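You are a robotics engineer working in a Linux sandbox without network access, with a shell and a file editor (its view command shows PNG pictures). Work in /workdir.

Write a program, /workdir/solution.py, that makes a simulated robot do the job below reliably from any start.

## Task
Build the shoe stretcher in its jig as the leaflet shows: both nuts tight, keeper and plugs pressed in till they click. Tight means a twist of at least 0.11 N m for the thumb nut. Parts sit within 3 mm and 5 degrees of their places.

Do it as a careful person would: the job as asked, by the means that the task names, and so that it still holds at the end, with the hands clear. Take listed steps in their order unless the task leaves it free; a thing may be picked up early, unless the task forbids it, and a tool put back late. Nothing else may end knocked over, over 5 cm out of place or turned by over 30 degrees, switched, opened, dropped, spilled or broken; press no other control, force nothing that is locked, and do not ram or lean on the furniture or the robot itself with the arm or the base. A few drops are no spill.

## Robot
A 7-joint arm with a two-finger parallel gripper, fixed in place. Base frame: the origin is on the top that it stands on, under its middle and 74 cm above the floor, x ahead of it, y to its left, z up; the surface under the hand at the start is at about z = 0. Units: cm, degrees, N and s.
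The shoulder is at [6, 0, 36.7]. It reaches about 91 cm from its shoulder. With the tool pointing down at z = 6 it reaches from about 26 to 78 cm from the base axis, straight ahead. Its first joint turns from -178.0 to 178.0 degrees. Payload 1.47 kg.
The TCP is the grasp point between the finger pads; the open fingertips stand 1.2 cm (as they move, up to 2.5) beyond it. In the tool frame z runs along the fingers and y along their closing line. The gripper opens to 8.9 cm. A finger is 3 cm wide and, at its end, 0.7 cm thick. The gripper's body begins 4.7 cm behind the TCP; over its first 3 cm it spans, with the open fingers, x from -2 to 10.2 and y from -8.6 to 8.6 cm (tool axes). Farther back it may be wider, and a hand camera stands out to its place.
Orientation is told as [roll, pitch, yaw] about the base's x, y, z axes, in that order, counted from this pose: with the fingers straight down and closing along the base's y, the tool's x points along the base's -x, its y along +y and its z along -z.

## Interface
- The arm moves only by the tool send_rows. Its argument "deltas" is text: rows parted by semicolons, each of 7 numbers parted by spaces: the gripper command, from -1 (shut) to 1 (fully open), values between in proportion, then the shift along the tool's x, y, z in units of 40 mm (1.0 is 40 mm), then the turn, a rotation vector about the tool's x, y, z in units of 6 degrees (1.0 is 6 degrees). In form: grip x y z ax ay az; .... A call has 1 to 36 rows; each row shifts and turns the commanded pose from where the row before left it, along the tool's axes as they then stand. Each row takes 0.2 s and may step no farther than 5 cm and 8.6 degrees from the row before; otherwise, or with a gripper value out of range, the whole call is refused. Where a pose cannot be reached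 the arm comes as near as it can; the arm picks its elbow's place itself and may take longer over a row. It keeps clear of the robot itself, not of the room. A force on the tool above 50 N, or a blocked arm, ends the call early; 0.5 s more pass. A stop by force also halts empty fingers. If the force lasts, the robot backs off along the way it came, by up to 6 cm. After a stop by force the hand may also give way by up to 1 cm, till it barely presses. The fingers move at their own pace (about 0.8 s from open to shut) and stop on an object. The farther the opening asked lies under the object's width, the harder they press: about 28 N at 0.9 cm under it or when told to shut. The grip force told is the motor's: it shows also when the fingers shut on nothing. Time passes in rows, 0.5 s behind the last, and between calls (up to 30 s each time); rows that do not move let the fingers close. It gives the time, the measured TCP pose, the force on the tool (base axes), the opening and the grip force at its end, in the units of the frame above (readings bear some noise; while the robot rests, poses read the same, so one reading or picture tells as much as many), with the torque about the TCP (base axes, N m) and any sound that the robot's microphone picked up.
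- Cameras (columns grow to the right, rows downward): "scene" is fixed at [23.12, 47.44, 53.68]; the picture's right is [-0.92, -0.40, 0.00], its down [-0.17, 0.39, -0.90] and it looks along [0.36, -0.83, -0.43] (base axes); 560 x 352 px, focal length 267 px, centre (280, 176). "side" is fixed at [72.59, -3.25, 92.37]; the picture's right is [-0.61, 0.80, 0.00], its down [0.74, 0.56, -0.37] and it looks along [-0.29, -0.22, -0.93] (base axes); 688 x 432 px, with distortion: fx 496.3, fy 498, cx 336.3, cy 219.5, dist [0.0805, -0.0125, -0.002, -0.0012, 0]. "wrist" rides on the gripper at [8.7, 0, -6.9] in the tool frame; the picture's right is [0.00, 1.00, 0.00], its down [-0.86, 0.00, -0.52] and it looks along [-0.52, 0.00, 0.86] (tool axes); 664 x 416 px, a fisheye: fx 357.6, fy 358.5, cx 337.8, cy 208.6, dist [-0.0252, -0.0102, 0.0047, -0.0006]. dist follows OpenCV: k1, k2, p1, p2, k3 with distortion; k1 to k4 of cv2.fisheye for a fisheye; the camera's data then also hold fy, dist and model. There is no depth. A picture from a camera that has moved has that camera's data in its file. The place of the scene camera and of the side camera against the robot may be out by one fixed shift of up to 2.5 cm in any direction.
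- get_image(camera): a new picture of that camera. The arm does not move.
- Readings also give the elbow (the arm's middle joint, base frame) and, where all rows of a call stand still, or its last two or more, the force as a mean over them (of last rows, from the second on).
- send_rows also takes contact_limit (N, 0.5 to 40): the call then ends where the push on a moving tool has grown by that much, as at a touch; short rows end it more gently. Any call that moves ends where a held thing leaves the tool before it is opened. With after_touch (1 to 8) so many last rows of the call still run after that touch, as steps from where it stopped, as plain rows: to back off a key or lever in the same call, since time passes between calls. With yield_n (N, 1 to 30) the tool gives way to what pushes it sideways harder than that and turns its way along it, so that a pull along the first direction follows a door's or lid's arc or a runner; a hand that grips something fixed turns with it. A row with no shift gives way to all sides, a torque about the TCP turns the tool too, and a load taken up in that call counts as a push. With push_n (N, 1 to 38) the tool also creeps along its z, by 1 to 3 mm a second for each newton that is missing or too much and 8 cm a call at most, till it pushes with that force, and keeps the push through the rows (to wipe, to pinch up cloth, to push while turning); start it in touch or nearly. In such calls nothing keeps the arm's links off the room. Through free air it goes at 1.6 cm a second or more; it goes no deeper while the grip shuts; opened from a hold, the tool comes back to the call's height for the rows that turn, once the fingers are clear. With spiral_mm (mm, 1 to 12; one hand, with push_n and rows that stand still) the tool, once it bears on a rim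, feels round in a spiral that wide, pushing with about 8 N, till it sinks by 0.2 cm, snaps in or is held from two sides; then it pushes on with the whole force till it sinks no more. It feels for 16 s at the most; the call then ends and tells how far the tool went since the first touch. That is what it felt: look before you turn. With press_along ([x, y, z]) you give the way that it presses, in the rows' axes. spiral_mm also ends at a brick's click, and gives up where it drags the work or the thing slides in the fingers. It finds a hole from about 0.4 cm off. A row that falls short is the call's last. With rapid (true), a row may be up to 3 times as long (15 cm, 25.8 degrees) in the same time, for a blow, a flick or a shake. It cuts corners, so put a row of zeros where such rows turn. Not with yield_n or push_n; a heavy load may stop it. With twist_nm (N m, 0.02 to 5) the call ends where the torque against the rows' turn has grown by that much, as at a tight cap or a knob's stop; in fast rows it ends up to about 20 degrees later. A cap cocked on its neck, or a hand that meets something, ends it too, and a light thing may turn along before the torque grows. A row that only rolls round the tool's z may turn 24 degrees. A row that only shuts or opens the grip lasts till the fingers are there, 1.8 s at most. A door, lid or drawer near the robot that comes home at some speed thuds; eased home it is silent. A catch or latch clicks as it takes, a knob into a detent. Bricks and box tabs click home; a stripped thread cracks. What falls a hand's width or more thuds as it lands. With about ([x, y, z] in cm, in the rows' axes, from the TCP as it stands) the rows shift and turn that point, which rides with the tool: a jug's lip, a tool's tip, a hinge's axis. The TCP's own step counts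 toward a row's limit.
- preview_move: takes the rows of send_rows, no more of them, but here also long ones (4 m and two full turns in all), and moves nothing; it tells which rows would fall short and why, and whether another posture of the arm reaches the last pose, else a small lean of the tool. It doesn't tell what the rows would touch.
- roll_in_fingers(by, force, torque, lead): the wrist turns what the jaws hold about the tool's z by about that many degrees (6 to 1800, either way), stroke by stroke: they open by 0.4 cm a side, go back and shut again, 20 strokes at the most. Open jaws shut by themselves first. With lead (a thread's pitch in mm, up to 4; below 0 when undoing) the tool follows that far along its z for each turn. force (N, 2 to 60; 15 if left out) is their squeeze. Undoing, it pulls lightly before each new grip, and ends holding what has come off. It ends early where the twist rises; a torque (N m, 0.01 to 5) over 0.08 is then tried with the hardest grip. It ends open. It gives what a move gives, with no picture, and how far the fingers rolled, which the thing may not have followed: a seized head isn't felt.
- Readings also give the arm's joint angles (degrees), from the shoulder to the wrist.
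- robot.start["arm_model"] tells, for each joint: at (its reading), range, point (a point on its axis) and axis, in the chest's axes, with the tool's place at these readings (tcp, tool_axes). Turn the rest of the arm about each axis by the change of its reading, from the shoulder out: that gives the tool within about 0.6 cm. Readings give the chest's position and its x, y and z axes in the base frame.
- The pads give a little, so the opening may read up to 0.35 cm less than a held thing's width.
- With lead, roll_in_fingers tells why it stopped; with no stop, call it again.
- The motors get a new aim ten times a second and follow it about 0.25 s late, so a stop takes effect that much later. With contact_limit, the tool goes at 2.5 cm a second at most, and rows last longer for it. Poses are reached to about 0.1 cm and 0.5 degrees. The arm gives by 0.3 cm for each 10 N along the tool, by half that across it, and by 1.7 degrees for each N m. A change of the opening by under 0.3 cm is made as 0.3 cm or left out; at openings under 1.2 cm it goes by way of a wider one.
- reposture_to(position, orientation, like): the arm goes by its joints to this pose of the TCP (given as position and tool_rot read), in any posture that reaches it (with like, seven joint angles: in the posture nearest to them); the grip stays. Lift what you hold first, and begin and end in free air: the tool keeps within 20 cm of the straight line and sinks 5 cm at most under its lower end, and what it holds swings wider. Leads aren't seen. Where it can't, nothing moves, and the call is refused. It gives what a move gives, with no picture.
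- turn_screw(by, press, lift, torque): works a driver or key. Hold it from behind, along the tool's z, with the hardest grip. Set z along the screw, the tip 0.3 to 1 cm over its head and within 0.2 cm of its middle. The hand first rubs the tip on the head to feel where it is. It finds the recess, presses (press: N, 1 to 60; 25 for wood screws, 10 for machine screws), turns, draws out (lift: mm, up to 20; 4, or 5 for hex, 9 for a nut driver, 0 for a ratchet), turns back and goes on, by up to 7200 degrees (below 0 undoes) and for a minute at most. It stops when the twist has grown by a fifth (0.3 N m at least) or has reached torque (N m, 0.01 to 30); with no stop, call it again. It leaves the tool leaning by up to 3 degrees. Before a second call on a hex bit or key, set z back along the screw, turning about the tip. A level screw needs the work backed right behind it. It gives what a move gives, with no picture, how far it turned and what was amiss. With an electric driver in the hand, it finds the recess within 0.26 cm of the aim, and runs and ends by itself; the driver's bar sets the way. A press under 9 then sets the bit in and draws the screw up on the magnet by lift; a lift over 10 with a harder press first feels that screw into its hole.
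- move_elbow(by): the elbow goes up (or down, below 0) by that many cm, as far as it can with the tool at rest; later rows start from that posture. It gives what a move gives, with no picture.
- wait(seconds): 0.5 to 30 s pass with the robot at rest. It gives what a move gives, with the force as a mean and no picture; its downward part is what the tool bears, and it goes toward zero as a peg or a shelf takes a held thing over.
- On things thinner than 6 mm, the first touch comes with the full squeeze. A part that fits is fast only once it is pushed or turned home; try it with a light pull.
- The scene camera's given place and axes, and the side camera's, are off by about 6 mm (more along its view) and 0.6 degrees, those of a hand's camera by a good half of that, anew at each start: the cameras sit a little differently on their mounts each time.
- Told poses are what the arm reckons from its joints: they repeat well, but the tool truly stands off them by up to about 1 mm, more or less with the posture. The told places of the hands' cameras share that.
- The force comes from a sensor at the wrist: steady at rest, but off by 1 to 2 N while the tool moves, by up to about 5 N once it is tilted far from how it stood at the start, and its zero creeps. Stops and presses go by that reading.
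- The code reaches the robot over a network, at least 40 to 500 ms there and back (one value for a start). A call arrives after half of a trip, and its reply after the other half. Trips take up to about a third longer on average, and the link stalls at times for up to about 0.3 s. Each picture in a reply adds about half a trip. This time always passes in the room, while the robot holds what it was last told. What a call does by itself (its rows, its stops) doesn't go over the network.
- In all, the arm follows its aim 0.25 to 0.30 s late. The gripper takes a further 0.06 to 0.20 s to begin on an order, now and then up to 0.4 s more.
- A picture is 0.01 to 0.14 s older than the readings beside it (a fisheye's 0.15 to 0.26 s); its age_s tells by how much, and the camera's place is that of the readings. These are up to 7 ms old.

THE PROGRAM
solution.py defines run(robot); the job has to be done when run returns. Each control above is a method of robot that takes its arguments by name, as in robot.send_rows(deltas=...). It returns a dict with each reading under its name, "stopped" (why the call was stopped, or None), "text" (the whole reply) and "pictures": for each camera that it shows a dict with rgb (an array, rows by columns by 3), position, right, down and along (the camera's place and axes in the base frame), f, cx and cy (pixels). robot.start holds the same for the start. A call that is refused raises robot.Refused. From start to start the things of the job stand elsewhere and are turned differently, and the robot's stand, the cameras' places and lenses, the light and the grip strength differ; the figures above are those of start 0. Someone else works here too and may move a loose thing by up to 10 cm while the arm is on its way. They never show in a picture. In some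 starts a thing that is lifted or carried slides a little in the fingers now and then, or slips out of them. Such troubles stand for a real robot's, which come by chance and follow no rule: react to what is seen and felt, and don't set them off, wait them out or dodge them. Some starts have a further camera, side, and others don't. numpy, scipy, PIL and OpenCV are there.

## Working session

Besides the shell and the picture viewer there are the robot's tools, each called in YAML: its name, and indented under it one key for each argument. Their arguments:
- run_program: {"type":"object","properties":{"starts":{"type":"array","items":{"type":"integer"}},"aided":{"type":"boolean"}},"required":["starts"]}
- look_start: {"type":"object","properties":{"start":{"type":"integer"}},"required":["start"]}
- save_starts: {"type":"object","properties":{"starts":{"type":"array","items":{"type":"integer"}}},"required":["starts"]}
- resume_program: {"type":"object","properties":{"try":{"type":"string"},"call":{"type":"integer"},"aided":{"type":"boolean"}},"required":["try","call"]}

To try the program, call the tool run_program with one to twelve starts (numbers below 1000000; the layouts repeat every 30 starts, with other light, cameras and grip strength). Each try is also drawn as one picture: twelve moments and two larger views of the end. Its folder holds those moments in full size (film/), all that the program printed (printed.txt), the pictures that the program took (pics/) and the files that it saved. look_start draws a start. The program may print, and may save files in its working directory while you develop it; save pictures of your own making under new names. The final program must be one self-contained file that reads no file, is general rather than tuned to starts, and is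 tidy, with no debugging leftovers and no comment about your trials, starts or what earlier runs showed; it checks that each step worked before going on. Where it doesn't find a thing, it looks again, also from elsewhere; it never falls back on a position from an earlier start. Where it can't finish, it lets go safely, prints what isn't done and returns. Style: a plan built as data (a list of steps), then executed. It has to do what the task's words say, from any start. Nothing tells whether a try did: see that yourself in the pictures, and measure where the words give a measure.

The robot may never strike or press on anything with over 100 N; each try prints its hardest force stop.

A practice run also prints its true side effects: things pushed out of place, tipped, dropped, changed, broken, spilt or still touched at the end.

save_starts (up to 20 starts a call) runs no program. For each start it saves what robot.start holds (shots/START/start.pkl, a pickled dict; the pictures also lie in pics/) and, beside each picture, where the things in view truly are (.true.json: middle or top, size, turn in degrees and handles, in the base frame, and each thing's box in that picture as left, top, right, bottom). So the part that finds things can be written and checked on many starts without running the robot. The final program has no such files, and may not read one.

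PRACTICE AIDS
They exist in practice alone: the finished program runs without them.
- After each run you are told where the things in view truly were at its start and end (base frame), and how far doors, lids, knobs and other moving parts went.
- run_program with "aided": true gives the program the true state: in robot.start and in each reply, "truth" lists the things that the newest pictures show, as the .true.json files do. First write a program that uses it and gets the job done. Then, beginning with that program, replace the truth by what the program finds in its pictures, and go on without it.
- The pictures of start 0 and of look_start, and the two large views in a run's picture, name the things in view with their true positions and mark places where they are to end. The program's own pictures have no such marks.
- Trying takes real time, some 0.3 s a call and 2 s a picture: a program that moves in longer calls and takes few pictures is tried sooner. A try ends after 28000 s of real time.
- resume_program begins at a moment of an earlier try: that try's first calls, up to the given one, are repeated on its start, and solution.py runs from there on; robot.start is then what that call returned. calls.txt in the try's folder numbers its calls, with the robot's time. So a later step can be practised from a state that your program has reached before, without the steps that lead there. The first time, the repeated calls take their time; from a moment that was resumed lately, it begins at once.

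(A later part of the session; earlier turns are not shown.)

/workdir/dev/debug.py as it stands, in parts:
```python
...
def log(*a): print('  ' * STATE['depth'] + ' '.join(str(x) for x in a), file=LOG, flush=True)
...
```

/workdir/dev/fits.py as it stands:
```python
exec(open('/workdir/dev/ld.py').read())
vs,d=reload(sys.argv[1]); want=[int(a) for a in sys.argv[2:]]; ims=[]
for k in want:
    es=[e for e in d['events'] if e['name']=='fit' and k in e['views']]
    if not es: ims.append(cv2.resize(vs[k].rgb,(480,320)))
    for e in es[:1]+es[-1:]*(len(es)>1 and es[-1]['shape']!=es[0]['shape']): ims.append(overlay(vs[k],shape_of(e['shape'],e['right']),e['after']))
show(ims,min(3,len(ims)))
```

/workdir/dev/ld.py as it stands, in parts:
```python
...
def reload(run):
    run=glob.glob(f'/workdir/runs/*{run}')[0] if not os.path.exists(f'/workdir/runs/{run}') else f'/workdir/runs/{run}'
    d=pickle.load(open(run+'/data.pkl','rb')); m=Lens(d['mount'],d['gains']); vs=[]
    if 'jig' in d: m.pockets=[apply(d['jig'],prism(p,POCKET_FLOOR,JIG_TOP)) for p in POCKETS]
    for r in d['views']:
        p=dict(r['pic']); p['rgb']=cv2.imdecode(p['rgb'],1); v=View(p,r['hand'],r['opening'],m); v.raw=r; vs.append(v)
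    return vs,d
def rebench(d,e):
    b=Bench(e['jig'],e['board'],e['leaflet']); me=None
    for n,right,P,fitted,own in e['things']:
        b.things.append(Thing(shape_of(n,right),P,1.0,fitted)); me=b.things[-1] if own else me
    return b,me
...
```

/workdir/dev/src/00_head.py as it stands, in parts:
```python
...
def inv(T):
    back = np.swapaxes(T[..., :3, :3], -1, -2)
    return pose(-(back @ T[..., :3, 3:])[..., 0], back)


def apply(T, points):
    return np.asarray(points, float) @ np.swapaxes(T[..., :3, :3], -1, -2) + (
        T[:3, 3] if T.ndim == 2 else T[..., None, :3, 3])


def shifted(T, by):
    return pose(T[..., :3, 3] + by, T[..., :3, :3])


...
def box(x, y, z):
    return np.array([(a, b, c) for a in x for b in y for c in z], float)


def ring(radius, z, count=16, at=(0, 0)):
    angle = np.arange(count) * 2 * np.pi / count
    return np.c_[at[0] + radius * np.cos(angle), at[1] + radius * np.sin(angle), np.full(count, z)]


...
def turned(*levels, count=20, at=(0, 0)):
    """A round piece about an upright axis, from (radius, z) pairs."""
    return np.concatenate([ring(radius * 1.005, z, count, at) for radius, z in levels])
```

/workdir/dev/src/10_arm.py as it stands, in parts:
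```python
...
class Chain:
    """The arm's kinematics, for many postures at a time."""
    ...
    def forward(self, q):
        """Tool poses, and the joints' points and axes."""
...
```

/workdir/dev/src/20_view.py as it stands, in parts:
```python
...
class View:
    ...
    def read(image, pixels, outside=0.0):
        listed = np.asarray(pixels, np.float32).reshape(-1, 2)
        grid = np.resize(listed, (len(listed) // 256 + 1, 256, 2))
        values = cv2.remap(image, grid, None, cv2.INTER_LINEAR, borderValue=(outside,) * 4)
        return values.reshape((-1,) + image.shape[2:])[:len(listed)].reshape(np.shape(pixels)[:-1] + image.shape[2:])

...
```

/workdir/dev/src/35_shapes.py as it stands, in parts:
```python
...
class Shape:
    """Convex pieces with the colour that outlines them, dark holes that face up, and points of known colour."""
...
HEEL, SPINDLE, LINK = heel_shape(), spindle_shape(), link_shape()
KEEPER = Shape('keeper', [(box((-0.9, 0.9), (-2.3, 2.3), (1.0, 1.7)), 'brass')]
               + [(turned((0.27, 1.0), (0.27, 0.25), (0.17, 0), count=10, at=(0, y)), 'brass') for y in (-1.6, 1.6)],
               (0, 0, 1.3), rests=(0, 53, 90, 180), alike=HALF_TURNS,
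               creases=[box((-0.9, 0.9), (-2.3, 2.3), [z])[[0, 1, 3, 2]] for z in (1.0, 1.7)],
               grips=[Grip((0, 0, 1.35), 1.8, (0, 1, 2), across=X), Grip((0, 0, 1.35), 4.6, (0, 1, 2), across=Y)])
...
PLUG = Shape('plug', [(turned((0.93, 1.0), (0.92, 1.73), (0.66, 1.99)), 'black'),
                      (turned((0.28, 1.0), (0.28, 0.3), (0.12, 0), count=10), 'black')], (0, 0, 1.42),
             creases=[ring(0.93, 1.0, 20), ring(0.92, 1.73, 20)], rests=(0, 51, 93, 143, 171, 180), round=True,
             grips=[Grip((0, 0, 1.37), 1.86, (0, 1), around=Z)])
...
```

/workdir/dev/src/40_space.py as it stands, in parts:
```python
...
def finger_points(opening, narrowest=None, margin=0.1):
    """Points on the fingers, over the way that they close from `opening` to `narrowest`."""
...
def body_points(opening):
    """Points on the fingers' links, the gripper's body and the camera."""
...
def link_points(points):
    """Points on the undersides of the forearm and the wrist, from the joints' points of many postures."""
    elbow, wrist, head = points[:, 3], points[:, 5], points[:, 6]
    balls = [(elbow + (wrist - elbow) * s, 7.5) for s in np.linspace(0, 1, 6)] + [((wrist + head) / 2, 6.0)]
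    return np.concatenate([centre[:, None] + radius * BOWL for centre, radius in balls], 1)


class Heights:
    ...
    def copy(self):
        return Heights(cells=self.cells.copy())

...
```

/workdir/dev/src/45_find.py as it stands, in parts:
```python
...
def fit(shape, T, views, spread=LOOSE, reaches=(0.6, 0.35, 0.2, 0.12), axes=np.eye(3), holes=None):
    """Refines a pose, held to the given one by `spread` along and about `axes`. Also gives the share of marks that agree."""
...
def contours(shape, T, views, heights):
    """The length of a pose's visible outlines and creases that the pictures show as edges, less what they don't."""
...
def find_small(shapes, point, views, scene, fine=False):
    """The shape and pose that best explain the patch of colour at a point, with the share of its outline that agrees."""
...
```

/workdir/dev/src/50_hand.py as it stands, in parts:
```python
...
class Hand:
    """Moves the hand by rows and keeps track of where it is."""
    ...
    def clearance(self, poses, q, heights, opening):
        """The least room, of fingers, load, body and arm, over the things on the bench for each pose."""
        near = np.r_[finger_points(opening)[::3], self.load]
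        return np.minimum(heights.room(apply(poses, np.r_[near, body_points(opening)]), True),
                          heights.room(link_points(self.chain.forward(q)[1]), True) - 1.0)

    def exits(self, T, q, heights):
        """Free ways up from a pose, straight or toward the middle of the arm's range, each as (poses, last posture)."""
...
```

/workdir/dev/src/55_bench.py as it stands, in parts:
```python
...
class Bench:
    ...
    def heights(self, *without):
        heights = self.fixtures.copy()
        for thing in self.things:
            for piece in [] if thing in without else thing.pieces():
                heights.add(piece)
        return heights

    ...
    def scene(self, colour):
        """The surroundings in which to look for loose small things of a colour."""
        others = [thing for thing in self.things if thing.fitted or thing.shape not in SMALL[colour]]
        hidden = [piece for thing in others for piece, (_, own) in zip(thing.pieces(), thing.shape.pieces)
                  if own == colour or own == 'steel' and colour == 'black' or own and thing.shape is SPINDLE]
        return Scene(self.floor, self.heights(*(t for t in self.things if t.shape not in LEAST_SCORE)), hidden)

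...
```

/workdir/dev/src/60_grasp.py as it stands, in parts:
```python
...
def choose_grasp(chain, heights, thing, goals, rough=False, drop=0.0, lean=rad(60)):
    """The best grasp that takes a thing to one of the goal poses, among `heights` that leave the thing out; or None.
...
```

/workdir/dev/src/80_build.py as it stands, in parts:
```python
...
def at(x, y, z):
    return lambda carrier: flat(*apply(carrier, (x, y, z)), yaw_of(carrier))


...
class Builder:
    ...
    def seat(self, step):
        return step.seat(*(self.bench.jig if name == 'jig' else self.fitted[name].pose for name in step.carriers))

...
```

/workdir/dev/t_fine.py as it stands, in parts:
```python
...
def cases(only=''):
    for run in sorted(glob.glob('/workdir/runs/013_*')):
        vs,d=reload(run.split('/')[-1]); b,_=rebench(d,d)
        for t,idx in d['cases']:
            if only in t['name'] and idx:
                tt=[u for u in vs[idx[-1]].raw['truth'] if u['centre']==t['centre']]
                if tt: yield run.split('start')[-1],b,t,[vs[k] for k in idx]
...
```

run_program:
  starts: [4,5]
  aided: true

```text
start 4: the program ran to its end; ended at 1137 s after 538 calls; force stops 0; side effects: none; picture: runs/014_start4/film.png
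truly, at the start (base frame, cm): toe half middle [6.3, 36.7, 2.2], turned 84.0 degrees; toe half middle [-3.3, 29.5, 2.2], turned 64.0 degrees; heel block middle [58.9, 21.0, 2.3], turned -105.0 degrees; spreader spindle middle [36.6, 16.9, 2.3], turned -126.0 degrees; toe link middle [45.8, 39.3, 1.9], turned 3.0 degrees; brass keeper middle [31.1, 38.0, 1.7], turned -18.0 degrees; thumb nut middle [57.2, 27.0, 0.5], turned 173.0 degrees; bunion plug middle [41.0, 43.0, 1.8], turned 152.0 degrees; bunion plug middle [48.5, 26.7, 1.0], turned 130.0 degrees; thumb nut middle [42.1, 39.0, 1.3], turned 148.0 degrees; bunion plug middle [35.3, 33.7, 1.8], turned -14.0 degrees; bunion plug middle [24.8, 38.0, 1.8], turned 19.0 degrees; sanding sleeve middle [67.8, 27.5, 2.5], turned 0.0 degrees; parts board middle [37.0, 38.6, 1.3], turned 3.0 degrees; brass spacer middle [66.0, 36.5, 0.7], turned 0.0 degrees; rubber drum middle [76.5, 25.5, 2.5], turned 0.0 degrees
truly, at the end (base frame, cm): toe half middle [35.8, 21.9, 3.4], turned 0.0 degrees; toe half middle [35.7, 27.3, 3.4], turned 0.0 degrees; heel block middle [16.2, 24.5, 3.5], turned 1.0 degrees; spreader spindle middle [19.2, 24.5, 4.6], turned 0.0 degrees; toe link middle [41.4, 24.5, 4.2], turned 0.0 degrees; brass keeper middle [17.1, 24.5, 5.9], turned 1.0 degrees; thumb nut middle [60.0, 10.0, 0.5], turned 157.0 degrees; bunion plug middle [41.0, 43.0, 1.8], turned 152.0 degrees; bunion plug middle [48.5, 26.7, 1.0], turned 130.0 degrees; thumb nut middle [56.1, 18.1, 0.5], turned 147.0 degrees; bunion plug middle [35.3, 33.7, 1.8], turned -14.0 degrees; bunion plug middle [24.8, 38.0, 1.8], turned 19.0 degrees; sanding sleeve middle [67.8, 27.5, 2.5], turned 0.0 degrees; rubber drum middle [76.5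, 25.5, 2.5], turned 0.0 degrees; brass spacer middle [66.0, 36.5, 0.7], turned 0.0 degrees; knurled nut middle [73.0, 35.5, 0.7], turned 0.0 degrees

start 5: the program ran to its end; ended at 346 s after 168 calls; force stops 0; side effects: none; picture: runs/014_start5/film.png
truly, at the start (base frame, cm): toe half middle [25.4, 3.0, 2.2], turned 3.0 degrees; toe half middle [29.4, 14.0, 2.2], turned 16.0 degrees; heel block middle [26.6, -43.8, 2.3], turned 94.0 degrees; spreader spindle middle [34.9, -22.3, 3.0], turned -91.0 degrees; toe link middle [38.2, -39.0, 1.9], turned -91.0 degrees; brass keeper middle [41.5, -54.6, 0.9], turned -148.0 degrees; thumb nut middle [18.2, -40.3, 0.5], turned 16.0 degrees; bunion plug middle [44.9, 3.9, 1.0], turned -109.0 degrees; bunion plug middle [26.9, -21.4, 2.2], turned 0.0 degrees; thumb nut middle [14.7, -23.0, 0.5], turned 60.0 degrees; bunion plug middle [25.7, -31.0, 2.2], turned -4.0 degrees; bunion plug middle [41.2, -42.6, 1.8], turned -41.0 degrees; leaflet middle [57.9, -25.6, 13.3], turned -88.0 degrees; parts board middle [38.0, -30.2, 1.3], turned -91.0 degrees; brass spacer middle [36.5, -56.0, 0.7], turned -90.0 degrees; sanding sleeve middle [27.5, -57.8, 2.5], turned -90.0 degrees
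truly, at the end (base frame, cm): toe half middle [21.8, -25.8, 3.4], turned -90.0 degrees; toe half middle [27.3, -25.8, 3.4], turned -90.0 degrees; heel block middle [26.5, -43.9, 2.3], turned 94.0 degrees; spreader spindle middle [34.9, -22.3, 3.0], turned -91.0 degrees; toe link middle [38.2, -39.0, 1.9], turned -91.0 degrees; brass keeper middle [41.5, -54.6, 0.9], turned -148.0 degrees; thumb nut middle [18.2, -40.3, 0.5], turned 16.0 degrees; bunion plug middle [44.9, 3.9, 1.0], turned -109.0 degrees; bunion plug middle [9.7, -44.5, 0.8], turned -30.0 degrees; thumb nut middle [14.7, -23.0, 0.5], turned 60.0 degrees; bunion plug middle [18.0, -49.9, 1.0], turned -35.0 degrees; bunion plug middle [41.2, -42.6, 1.8], turned -41.0 degrees; sanding sleeve middle [27.5, -57.8, 2.5], turned -90.0 degrees; brass spacer middle [36.5, -56.0, 0.7], turned -90.0 degrees; parts board middle [38.0, -30.2, 1.3], turned -91.0 degrees; knurled nut middle [35.5, -63.0, 0.7], turned -90.0 degrees
```

```bash
cd /workdir; cat > dev/lg <<'EOF'
#!/bin/bash
# lg RUN [from-pattern] [lines]
f=$(ls -d /workdir/runs/*$1 | tail -1)/log.txt
sed -n "/${2:-> do}/,\$p" $f | grep -v '^ *view\|w8.8' | cut -c1-${4:-230} | head -${3:-80}
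EOF
chmod +x dev/lg; dev/lg 014_start4 '> do keeper' 95 330
```

```text
(no output)
```

```bash
cd /workdir; ls runs/014_start4; head -c 1500 runs/014_start4/printed.txt; tail -5 runs/014_start4/log.txt; cat dev/lg; sed -n '/> do keeper/,$p' runs/014_start4/log.txt | head
```

```text
calls.txt
data.pkl
film
film.png
log.txt
pics
printed.txt
solution.py
  notice_small - <thumb nut [ 31.21 -14.99   0.09] y-58.8 t90.0 s0.46>
  notice_small + <thumb nut [ 30.89 -15.48  -2.32] y86.1 t89.9 s0.58>  TRUE thumb nut d[ 0.07 -0.47 -2.82] dyaw -70.7 tilt 0
  notice_small + <thumb nut [26.86 -6.86 -0.1 ] y-114.3 t90.3 s0.75>  TRUE thumb nut d[-0.08  0.05 -0.6 ] dyaw 98.8 tilt 0
  notice_small + <plug [20.39  1.29  3.06] y-35.4 t143.1 s0.98>  TRUE bunion plug d[ 0.38 -0.54  1.26] dyaw -165.3 tilt 0
end calls 538 views 126 clock 1137 cpu 94
#!/bin/bash
# lg RUN [from-pattern] [lines]
f=$(ls -d /workdir/runs/*$1 | tail -1)/log.txt
sed -n "/${2:-> do}/,\$p" $f | grep -v '^ *view\|w8.8' | cut -c1-${4:-230} | head -${3:-80}
```

```bash
cd /workdir; grep -n '> do' runs/014_start4/log.txt; dev/lg 014_start4 'do .*keeper' 60 330
```

```text
30:> do  left toe half [call 13, t 28]
71:> do  right toe half [call 52, t 112]
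98:> do  heel block [call 75, t 156]
128:> do  spindle [call 98, t 203]
147:> do  spindle [call 114, t 240]
177:> do  keeper [call 137, t 292]
211:> do  toe link [call 162, t 350]
244:> do  left nut [call 185, t 388]
292:> do  left nut [call 214, t 456]
634:> do  left nut [call 406, t 851]
656:> do  left nut [call 416, t 872]
> do  keeper [call 137, t 292]
  > inspect  <keeper [ 2.15 13.49  0.49] y162.7 t0.2 s0.76> [call 137, t 292]
    notice_small - <plug [ 6.09 10.13  1.13] y-77.3 t51.0 s0.94>
    notice_small - <plug [-4.92 14.31  1.02] y-48.4 t51.0 s0.96>
    notice_small + <plug [-4.19 13.53  0.63] y1.8 t0.1 s0.85>  TRUE bunion plug d[-0.04  0.   -0.17] dyaw -17.1 tilt 0
    notice_small + <plug [6.29 9.16 0.64] y1.7 t0.1 s0.82>  TRUE bunion plug d[-0.05 -0.04 -0.17] dyaw 15.8 tilt 0
  < inspect (v38, v39) <keeper [ 2.07 13.43  0.68] y161.6 t0.3 s0.89> TRUE brass keeper d[-0.08 -0.08 -0.17] dyaw 179.7 tilt 0
  < choose_grasp <grasp c0.58 w1.8 open 3.2/3.2 lean 10/10 q[ 57.  35.  -0. 120.  -4.  34. -11.]>
  > take  <keeper [ 2.07 13.43  0.68] y161.6 t0.3 s0.89>  [call 141, t 302]
    #142 send_rows {} z 8.11 F[-0.3, 0.1, -0.4] M[-0.03, -0.03, 0.02] w3.24  
    fit keeper (v40) moved [ 0.04  0.   -0.01] [ 0.01 -0.    0.09] agreed 0.85 -> [ 2.1  13.43  0.67] y161.7 t0.3
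    #146 send_rows {'contact_limit': 6} z 4.02 F[-0.1, -0.6, 0.2] M[0.11, -0.02, 0.01] w3.24  
    #147 send_rows {} z 4.04 F[-0.2, -0.5, -0.1] M[0.09, 0.0, 0.01] w1.80  
  > bring  keeper <keeper [ 2.1  13.43  0.67] y161.7 t0.3 s0.89>   [call 148, t 314]
    fit keeper (v41) moved [ 0.01  0.01 -0.03] [ 0.55  0.   -0.02] agreed 0.94 -> [-11.87  -0.01   7.24] y-178.9 t0.6
    fit heel block (v41) moved [-0.01  0.01 -0.  ] [-0. -0.  0.] agreed 0.50 -> [-12.88   0.03   1.15] y1.0 t0.2
  > press  keeper   [call 152, t 321]
    #153 send_rows {'contact_limit': 4} z 8.53 F[0.1, -0.4, 0.7] M[0.06, 0.0, 0.01] w1.80 stopped in row 7: TOUCH {'stopped in row 7': "the force on the tool changed by as much as was asked; the commanded pose now lies on the row's line, as far along as the tool got"}
    #154 send_rows {'push_n': 36, 'spiral_mm': 3, 'press_along': [0.18051914525056, -0.0, 0.9835714708133858]} z 8.54 F[-0.2, 0.1, -0.3] M[0.01, -0.04, 0.01] w1.80 stopped in row 15: it sank and bears again, or is held from two sides; the commanded pose is now the measured one {'the tool went since the first touch': [0.14, -0.14
    #155 send_rows {'push_n': 38, 'press_along': [0.16504760586067763, 0.020655207192301975, 0.9860692928062922]} z 8.50 F[-5.6, -10.6, 39.2] M[0.15, -0.18, 0.0] w1.80  
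    #156 send_rows {} z 8.53 F[-0.2, -0.4, -0.1] M[0.07, -0.03, 0.01] w3.20  
  > check  keeper [call 157, t 340]
    fit toe half (v42, v43) moved [0.04 0.03 0.02] [ 0.07 -1.33 -0.12] agreed 0.71 -> [6.58 2.79 1.32] y-0.9 t0.9
    fit toe half (v42, v43) moved [-0.02 -0.02 -0.  ] [ 0.06 -0.43  0.26] agreed 0.73 -> [ 6.67 -2.57  1.27] y-0.3 t0.8
    fit heel block (v42, v43) moved [-0.  0.  0.] [-0. -0. -0.] agreed 0.00 -> [-12.88   0.03   1.15] y1.0 t0.2
    fit keeper (v42, v43) moved [ 0.09 -0.08  0.18] [ 1.12 -3.77  0.13] agreed 0.86 -> [-11.8   -0.02   4.83] y-178.9 t3.9
  < check 0.86
> do  toe link [call 162, t 350]
  > inspect  <toe link [16.72 14.79  1.59] y3.2 t0.1 s0.93> [call 162, t 350]
    notice_small - <thumb nut [13.49 14.29  1.25] y-21.9 t90.1 s0.82>
    notice_small - <plug [11.48 17.51  1.18] y63.6 t50.9 s0.75>
    notice_small + <thumb nut [13.49 14.83  1.21] y41.5 t90.3 s0.73>  TRUE thumb nut d[-0.06  0.04 -0.09] dyaw -106.4 tilt 0
    notice_small + <plug [11.97 18.44  0.58] y-1.6 t0.1 s0.90>  TRUE bunion plug d[-0.09 -0.05 -0.22] dyaw -153.5 tilt 0
  < inspect (v44, v45) <toe link [16.77 14.77  1.64] y2.8 t0.5 s0.94> TRUE toe link d[-0.09 -0.01 -0.06] dyaw -0.1 tilt 0
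  < choose_grasp <grasp c0.30 w1.8 open 3.2/3.2 lean 0/0 q[ 45.  44.  -0. 106.  -1.  30. -47.]>
  > take  <toe link [16.77 14.77  1.64] y2.8 t0.5 s0.94>  [call 166, t 360]
    #167 send_rows {} z 8.59 F[0.2, 0.0, -0.1] M[0.02, 0.03, 0.0] w3.24  
    fit toe link (v46) moved [-0.03  0.   -0.  ] [ 0.    0.   -0.01] agreed 0.98 -> [16.74 14.77  1.64] y2.8 t0.5
    #171 send_rows {'contact_limit': 6} z 4.07 F[0.5, -0.1, -0.3] M[0.05, 0.08, 0.0] w3.24  
    #172 send_rows {} z 4.02 F[0.2, -0.3, 0.2] M[0.05, 0.04, 0.0] w1.80  
  > bring  toe link <toe link [16.74 14.77  1.64] y2.8 t0.5 s0.94>   [call 173, t 370]
    fit toe link (v47) moved [ 0.    0.   -0.01] [ 0.68  0.02 -0.01] agreed 0.43 -> [12.18 -0.01  7.23] y1.1 t0.6
    fit toe half (v47) moved [ 0.18 -0.01 -0.  ] [0.  0.  0.1] agreed 0.61 -> [6.75 2.78 1.32] y-0.8 t0.9
    fit toe half (v47) moved [ 0.08  0.   -0.  ] [-0.    0.    0.02] agreed 0.39 -> [ 6.75 -2.56  1.26] y-0.3 t0.8
  > lay  toe link   [call 177, t 375]
    #178 send_rows {'contact_limit': 4} z 6.52 F[-0.2, 0.2, 0.2] M[-0.02, -0.03, 0.01] w1.80 stopped in row 10: TOUCH {'stopped in row 10': "the force on the tool changed by as much as was asked; the commanded pose now lies on the row's line, as far along as the tool got"}
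    #179 send_rows {} z 6.51 F[-0.2, 0.1, 0.1] M[0.01, -0.04, 0.01] w3.17  
  > check  toe link [call 180, t 381]
    fit toe half (v48, v49) moved [-0.06  0.   -0.08] [-0.4   0.14  0.77] agreed 0.48 -> [6.68 2.78 1.24] y-0.0 t0.6
    fit toe half (v48, v49) moved [-0.06 -0.09 -0.05] [-1.33  0.87  0.19] agreed 0.53 -> [ 6.66 -2.69  1.21] y-0.1 t1.0
    fit heel block (v48, v49) moved [-0. -0.  0.] [-0. -0. -0.] agreed 0.00 -> [-12.88   0.03   1.15] y1.0 t0.2
    fit toe link (v48, v49) moved [0.04 0.02 0.06] [ 0.39 -1.71 -0.12] agreed 0.63 -> [12.34  0.04  3.94] y-0.3 t1.8
  < check 0.63
> do  left nut [call 185, t 388]
  > inspect  <thumb nut [13.49 14.83  1.21] y41.5 t90.3 s0.73> [call 185, t 388]
    notice_small - <plug [11.97 18.44  0.58] y-1.6 t0.1 s0.90>
    notice_small + <plug [11.96 18.42  0.65] y4.9 t0.1 s0.85>  TRUE bunion plug d[-0.1  -0.07 -0.16] dyaw -147.0 tilt 0
  < inspect (v50, v51) <thumb nut [13.05 14.49  0.73] y6.5 t0.1 s0.98> TRUE thumb nut d[-0.1   0.01 -0.07] dyaw -141.4 tilt 0
  < choose_grasp None
  < choose_grasp None
```

```bash
cd /workdir; grep '#154' runs/014_start4/log.txt | cut -c250-900; grep -i -n 'click\|sound' runs/014_start4/log.txt runs/014_start4/calls.txt | cut -c1-300 | head; sed -n 250,262p runs/014_start4/log.txt | cut -c1-200; grep -n '> do\|TROUBLE\|Error' runs/014_start5/log.txt; dev/lg 014_start5 'do  heel' 24
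```

```text
pose is now the measured one {'the tool went since the first touch': [0.14, -0.14, 0.02], 'stopped in row 15': 'it sank and bears again, or is held from two sides; the commanded pose is now the measured one'}
  < inspect (v50, v51) <thumb nut [13.05 14.49  0.73] y6.5 t0.1 s0.98> TRUE thumb nut d[-0.1   0.01 -0.07] dyaw -141.4 tilt 0
  < choose_grasp None
  < choose_grasp None
  > put_aside  <thumb nut [13.05 14.49  0.73] y6.5 t0.1 s0.98> left nut [call 189, t 396]
    < choose_grasp <grasp c0.56 w1.7 open 3.1/3.1 lean 0/0 q[ 47.  41.  -0. 112.  -0.  27. -19.]>
    < choose_grasp None
    < choose_grasp <grasp c0.57 w1.7 open 3.1/3.1 lean 0/0 q[ 47.  41.  -0. 112.  -0.  27. -19.]>
    < choose_grasp None
    < choose_grasp <grasp c0.59 w1.7 open 3.1/3.1 lean 0/0 q[ 47.  41.  -0. 112.  -0.  27. -19.]>
    < choose_grasp None
    < choose_grasp <grasp c0.60 w1.7 open 3.1/3.1 lean 0/0 q[ 47.  41.  -0. 112.  -0.  27.  26.]>
    < choose_grasp None
    < choose_grasp <grasp c0.61 w1.7 open 3.1/3.1 lean 0/0 q[  47.   41.   -0.  112.   -0.   27. -139.]>
28:> do  left toe half [call 14, t 35]
84:> do  right toe half [call 69, t 162]
111:> do  heel block [call 92, t 210]
126:    TROUBLE no free way for the hand
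127:  TROUBLE no free way for the hand
138:> do  heel block [call 111, t 242]
151:    TROUBLE no free way for the hand
152:  TROUBLE no free way for the hand
162:> do  heel block [call 130, t 276]
176:    TROUBLE no free way for the hand
177:  TROUBLE no free way for the hand
186:> do  heel block [call 149, t 311]
200:    TROUBLE no free way for the hand
201:  TROUBLE no free way for the hand
> do  heel block [call 92, t 210]
  > inspect  <heel block [24.85  2.22 -0.03] y-176.4 t0.1 s6.42> [call 92, t 210]
    notice_small - <thumb nut [21.26 -5.8   0.34] y112.4 t90.1 s0.82>
    notice_small + <thumb nut [21.63 -5.82  0.42] y52.5 t90.1 s0.80>  TRUE thumb nut d[ 0.02  0.05 -0.08] dyaw -53.5 tilt 0
  < inspect (v24, v25) <heel block [24.83  2.18 -0.  ] y-176.6 t0.0 s6.38> TRUE heel block d[ 0.01  0.05 -0.05] dyaw -0.6 tilt 0
  < choose_grasp <grasp c1.63 w5.4 open 6.8/6.8 lean 10/10 q[-65.  37.   0. 116.   6.  36.  16.]>
  > take  <heel block [24.83  2.18 -0.  ] y-176.6 t0.0 s6.38>  [call 96, t 218]
    #97 send_rows {} z 12.54 F[0.0, 0.1, -0.3] M[-0.01, 0.0, 0.0] w6.80  
    fit heel block (v26) moved [-0.04  0.    0.  ] [ 0.   -0.01  0.03] agreed 1.00 -> [24.83  2.13  0.  ] y-176.5 t0.0
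    #101 send_rows {'contact_limit': 6} z 3.97 F[0.0, 0.1, -0.1] M[-0.01, -0.01, -0.01] w6.80  
    #102 send_rows {} z 3.99 F[0.4, 0.4, 0.1] M[0.0, 0.04, 0.0] w5.40  
  > bring  heel block <heel block [24.83  2.13  0.  ] y-176.5 t0.0 s6.38>   [call 103, t 230]
    TROUBLE no free way for the hand
  TROUBLE no free way for the hand
> recover  [call 103, t 230]
  #104 send_rows {'contact_limit': 4} z 3.97 F[0.5, 0.1, 0.2] M[0.03, 0.04, -0.01] w5.40 stopped in row 6: TOUCH {'stopped in row 6': "the force on the tool changed by as much as was asked; the commanded pose now lies on the row's
  #105 send_rows {} z 3.96 F[0.2, 0.1, -0.2] M[0.0, 0.02, 0.0] w6.24  
  notice_big + <heel block [24.86  2.06 -0.27] y-176.6 t0.1 s6.57>  TRUE heel block d[-0.01  0.02 -0.32] dyaw -0.7 tilt 0
  notice_small - <plug [31.02 -6.45 -0.16] y59.8 t0.3 s0.79>
  notice_small - <thumb nut [21.63 -5.82  0.42] y52.5 t90.1 s0.80>
  notice_small + <thumb nut [21.21 -6.49 -1.14] y161.4 t90.0 s0.79>  TRUE thumb nut d[-0.7   0.4  -1.64] dyaw 55.3 tilt 0
> do  heel block [call 111, t 242]
  > inspect  <heel block [24.86  2.06 -0.27] y-176.6 t0.1 s6.57> [call 111, t 242]
  < inspect (v29, v30) <heel block [24.93  2.09 -0.  ] y-176.2 t0.0 s6.34> TRUE heel block d[ 0.03 -0.05 -0.05] dyaw -0.2 tilt 0
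```

```bash
cd /workdir; python dev/fits.py 014_start4 41 42 43 47 48 49
```

```text
(no output)
```

View /workdir/dev/o.png

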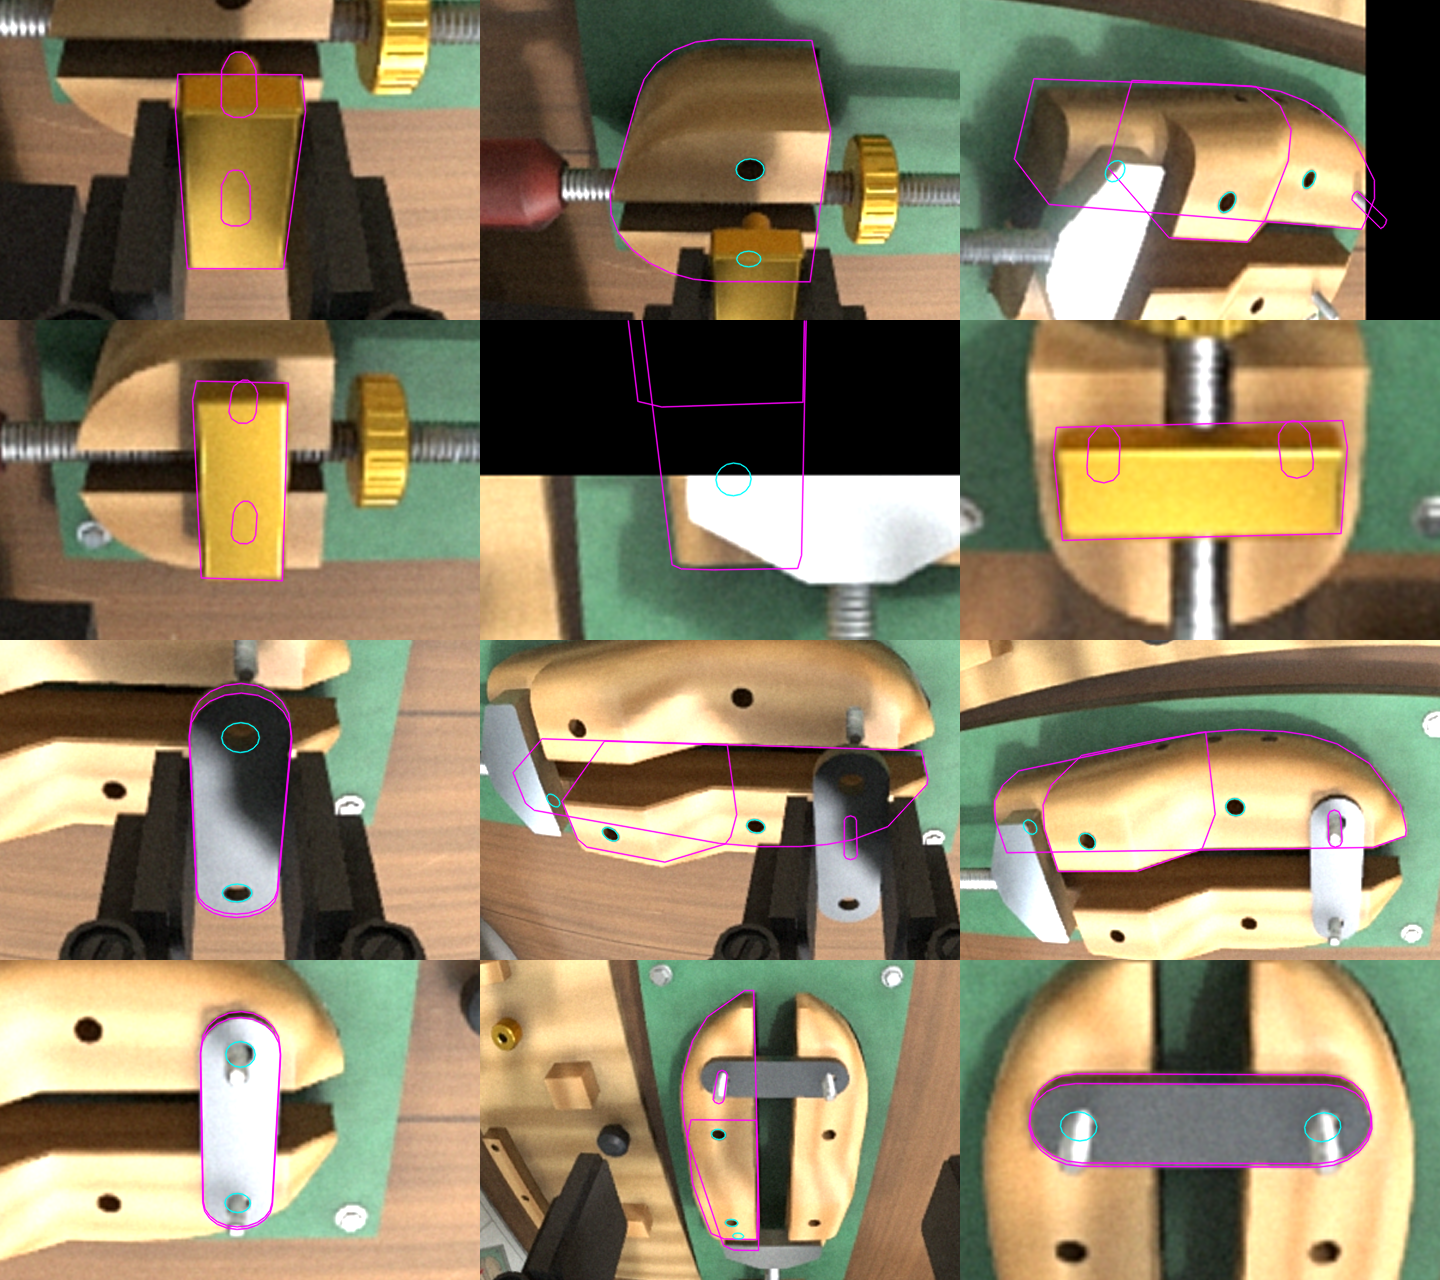

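```bash
cd /workdir
cat > dev/t_route.py <<'EOF'
exec(open('/workdir/dev/ld.py').read())
vs,d=reload('014_start5'); e=[e for e in d['events'] if e['name']=='inspect' and any(t[4] and t[0]=='heel block' for t in e['things'])][1]
b,me=rebench(d,e); h=Hand.__new__(Hand); h.chain=Chain(d['arm']); H=b.heights(me); seat=at(-12.78,0,1.2)(b.jig)
g=choose_grasp(h.chain,H,me,seat[None]); print(np.degrees(g.q_put),g.put[:3,3])
h.aim=shifted(g.pick,Z*2); h.joints=g.q_pick; h.opening=5.4; h.load=apply(inv(g.pick)@me.pose,HEEL.points)
goal=shifted(g.put,Z*2.0)
for way,q in h.exits(goal,g.q_put,H): print(way[-1][:3,3],np.degrees(q).round(),h.clearance(way[-1][None],q[None],H,5.4))
for nm,p in (('body',body_points(5.4)),('fing',finger_points(5.4))):
    w=apply(goal,p); r=w[:,2]-H.at(w,True); print(nm,r.min(),w[r.argmin()],p[r.argmin()])
w=link_points(h.chain.forward(g.q_put[None])[1])[0]; r=w[:,2]-H.at(w,True); print(r.min(),w[r.argmin()])
EOF
python dev/t_route.py
```

```text
[ -30.899    9.942   -0.     167.609 -107.434    8.994  -13.595] [24.47  -6.963  5.181]
[24.47  -6.963  7.181] [-32.   1.  -0. 173. -88.   8. -34.] [-5.755]
body 7.079624600325236 [19.572 -5.07   8.68 ] [ 1.6   -4.9   -1.803]
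fing 3.140393588276403 [27.172 -5.771  4.74 ] [1.6   2.7   2.197]
3.348682019800897 [12.663 -3.288 47.349]
```

```bash
cd /workdir; cat > dev/t_x.py <<'EOF'
exec(open('/workdir/dev/ld.py').read())
vs,d=reload(sys.argv[1])
for t in vs[int(sys.argv[2])].raw['truth']: print(t['name'],apply(inv(d['jig']),t['centre']).round(2),t['size'],t['tilt'],t['foot_top_z'])
EOF
python dev/t_x.py 014_start4 49;  python dev/t_x.py 014_start4 43; python dev/t_fine.py plug all | awk '{print}' | sed 's/slants.*//' | sort -t/ -k2 -n | awk 'NR%2==0' | tail -14
```

```text
toe half [ 6.82 -2.6   3.4 ] [16.5, 3.6, 4.3] 0 [1.2, 5.5]
toe half [6.73 2.8  3.4 ] [16.5, 3.6, 4.3] 0 [1.2, 5.5]
heel block [-12.78   0.04   3.5 ] [5.4, 5.4, 4.6] 0 [1.2, 5.8]
spreader spindle [-9.78  0.03  4.6 ] [21.6, 5.8, 3.0] 0 [3.1, 6.1]
toe link [12.42 -0.01  4.2 ] [1.8, 6.2, 0.4] 0 [4.0, 4.4]
brass keeper [-11.88   0.04   5.9 ] [1.8, 4.6, 1.7] 0 [5.0, 6.7]
thumb nut [28.23  2.46  0.5 ] [1.7, 1.7, 1.0] 0 [0.0, 1.0]
bunion plug [12.06 18.49  1.8 ] [1.9, 1.9, 2.0] 0 [0.8, 2.8]
bunion plug [19.53  2.18  1.  ] [1.9, 1.9, 2.0] 0 [0.0, 2.0]
thumb nut [13.15 14.49  1.3 ] [1.7, 1.7, 1.0] 0 [0.8, 1.8]
bunion plug [6.34 9.2  1.8 ] [1.9, 1.9, 2.0] 0 [0.8, 2.8]
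bunion plug [-4.15 13.52  1.8 ] [1.9, 1.9, 2.0] 0 [0.8, 2.8]
parts board [ 8.05 14.1   1.3 ] [43.5, 13.5, 2.5] 0 [0.0, 2.5]
sanding sleeve [38.83  2.94  2.5 ] [5.6, 5.6, 5.0] 0 [0.0, 5.0]
brass spacer [37.05 11.94  0.7 ] [2.8, 2.8, 1.4] 0 [0.0, 1.4]
knurled nut [44.05 10.93  0.7 ] [3.4, 3.4, 1.4] 0 [0.0, 1.4]
toe half [ 6.82 -2.6   3.4 ] [16.5, 3.6, 4.3] 0 [1.2, 5.5]
toe half [6.73 2.7  3.4 ] [16.5, 3.6, 4.3] 0 [1.2, 5.5]
heel block [-12.78   0.04   3.5 ] [5.4, 5.4, 4.6] 0 [1.2, 5.8]
spreader spindle [-9.78  0.03  4.6 ] [21.6, 5.8, 3.0] 0 [3.1, 6.1]
toe link [16.85 14.78  1.9 ] [1.8, 6.2, 0.4] 0 [1.7, 2.1]
brass keeper [-11.88   0.04   5.9 ] [1.8, 4.6, 1.7] 0 [5.0, 6.7]
thumb nut [28.23  2.46  0.5 ] [1.7, 1.7, 1.0] 0 [0.0, 1.0]
bunion plug [12.06 18.49  1.8 ] [1.9, 1.9, 2.0] 0 [0.8, 2.8]
bunion plug [19.53  2.18  1.  ] [1.9, 1.9, 2.0] 0 [0.0, 2.0]
thumb nut [13.15 14.49  1.3 ] [1.7, 1.7, 1.0] 0 [0.8, 1.8]
bunion plug [6.34 9.2  1.8 ] [1.9, 1.9, 2.0] 0 [0.8, 2.8]
bunion plug [-4.15 13.52  1.8 ] [1.9, 1.9, 2.0] 0 [0.8, 2.8]
parts board [ 8.05 14.1   1.3 ] [43.5, 13.5, 2.5] 0 [0.0, 2.5]
leaflet [ 6.39 34.7  13.3 ] [42.0, 19.3, 26.5] 0 [0.0, 26.5]
20 plug [-0.07  0.04 -0.13] a0.94 tilt 0/0 
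24 plug [-0.08  0.01 -0.12] a0.95 tilt 0/0 
27 plug [ 0.11  0.13 -0.18] a0.82 tilt 0/0 
28 plug [-0.09 -0.07 -0.23] a0.87 tilt 0/0 
3 plug [-0.04  0.06 -0.19] a0.90 tilt 0/0 
6 plug [ 0.11  0.   -0.17] a0.72 tilt 0/0 
7 of 43 mean [-0.004  0.007 -0.114  0.837] sd [0.063 0.071 0.083 0.101] mina 0.46579375883245777 10s
27 plug [ 0.09  0.12 -0.18] a0.94 tilt 50/50 
24 plug [-0.12  0.03  0.04] a0.47 tilt 93/93 
8 plug [-0.04  0.04  0.02] a0.71 tilt 93/96 
15 plug [-0.03  0.32  0.09] a0.47 tilt 143/147 
28 plug [-0.04 -0.14 -0.07] a0.83 tilt 171/171 
3 plug [-0.04  0.04  0.09] a0.83 tilt 171/171 
8 plug [-0.3   0.08  0.02] a0.54 tilt 179/180 
```

```bash
cd /workdir; cat > dev/t_prof3.py <<'EOF'
exec(open('/workdir/dev/t_fine.py').read().split("if __name__")[0])
def run(name,sh0,mk,p):
    C=[]
    for r,b,t,cv in cases(name):
        sc=b.scene(sh0.colour); sh,P,a=find_small([sh0],np.array(t['centre']),cv,sc,True)
        if sh and a>.68: C.append((b,t,cv,P,sc))
    C=[c for c in C if c[1]['tilt']>0]+[c for c in C if c[1]['tilt']==0][:10]
    def score(p,show=False):
        sh=mk(p); tot=[]
        for b,t,cv,P,sc in C:
            T=fit(sh,P,cv,np.r_[1,1,1,.02,.02,.3],(.2,.15,.12))[0]; tot.append(contours(sh,T,cv,sc.heights))
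            if show: print(t['tilt'],round(apply(T,(0,0,t['size'][2]/2))[2]-t['centre'][2],2),end='; ')
        return np.mean(tot)
    p=np.array(p); best=score(p); print(best)
    for st in (.05,.025):
      for k in list(range(len(p)))*2:
        for d in (st,-st):
            q=p.copy(); q[k]+=d; s=score(q)
            if s>best: best,p=s,q; break
      print(best,p)
    score(p,True); print()
def keeper(p):
    z0,wx,wy,r,tip,rt=p
    return Shape('keeper',[(box((-wx,wx),(-wy,wy),(z0,1.7)),'brass')]+[(turned((r,z0),(r,tip+.25),(rt,tip),count=10,at=(0,y)),'brass') for y in(-1.6,1.6)],(0,0,1.3),creases=[box((-wx,wx),(-wy,wy),[z])[[0,1,3,2]] for z in(z0,1.7)])
def plug(p):
    z0,z1,r2,z2,z3,rt=p
    return Shape('plug',[(turned((.93,z0),(.92,z1),(r2,z2),(.05,z3)),'black'),(turned((.28,z0),(.28,.3),(rt,0),count=10),'black')],(0,0,1.42),creases=[ring(.93,z0,20),ring(.92,z1,20)])
run('keeper',KEEPER,keeper,[1.0,.9,2.3,.27,0,.17]); run('plug',PLUG,plug,[.92,1.65,.66,1.9,1.98,.15])
EOF
python dev/t_prof3.py
```

```text
10.099408281457228
12.926038049670924 [1.   0.85 2.25 0.27 0.   0.07]
13.434073538911713 [1.025 0.875 2.25  0.27  0.025 0.095]
15 -0.17; 180 0.02; 46 -0.04; 90 -0.05; 180 -0.08; 0 -0.21; 0 -0.2; 0 -0.19; 0 -0.26; 0 -0.24; 0 -0.11; 
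6.510996637663393
6.523701247658733 [0.92 1.65 0.66 1.9  2.03 0.15]
6.547585883918781 [0.945 1.675 0.66  1.9   2.03  0.15 ]
139 -0.0; 50 -0.14; 171 -0.03; 171 -0.12; 171 -0.04; 171 0.03; 6 -0.07; 180 -0.03; 96 0.01; 0 -0.14; 0 -0.06; 0 -0.18; 0 -0.13; 0 -0.09; 0 -0.06; 0 -0.05; 0 -0.07; 0 -0.05; 0 -0.09; 
```

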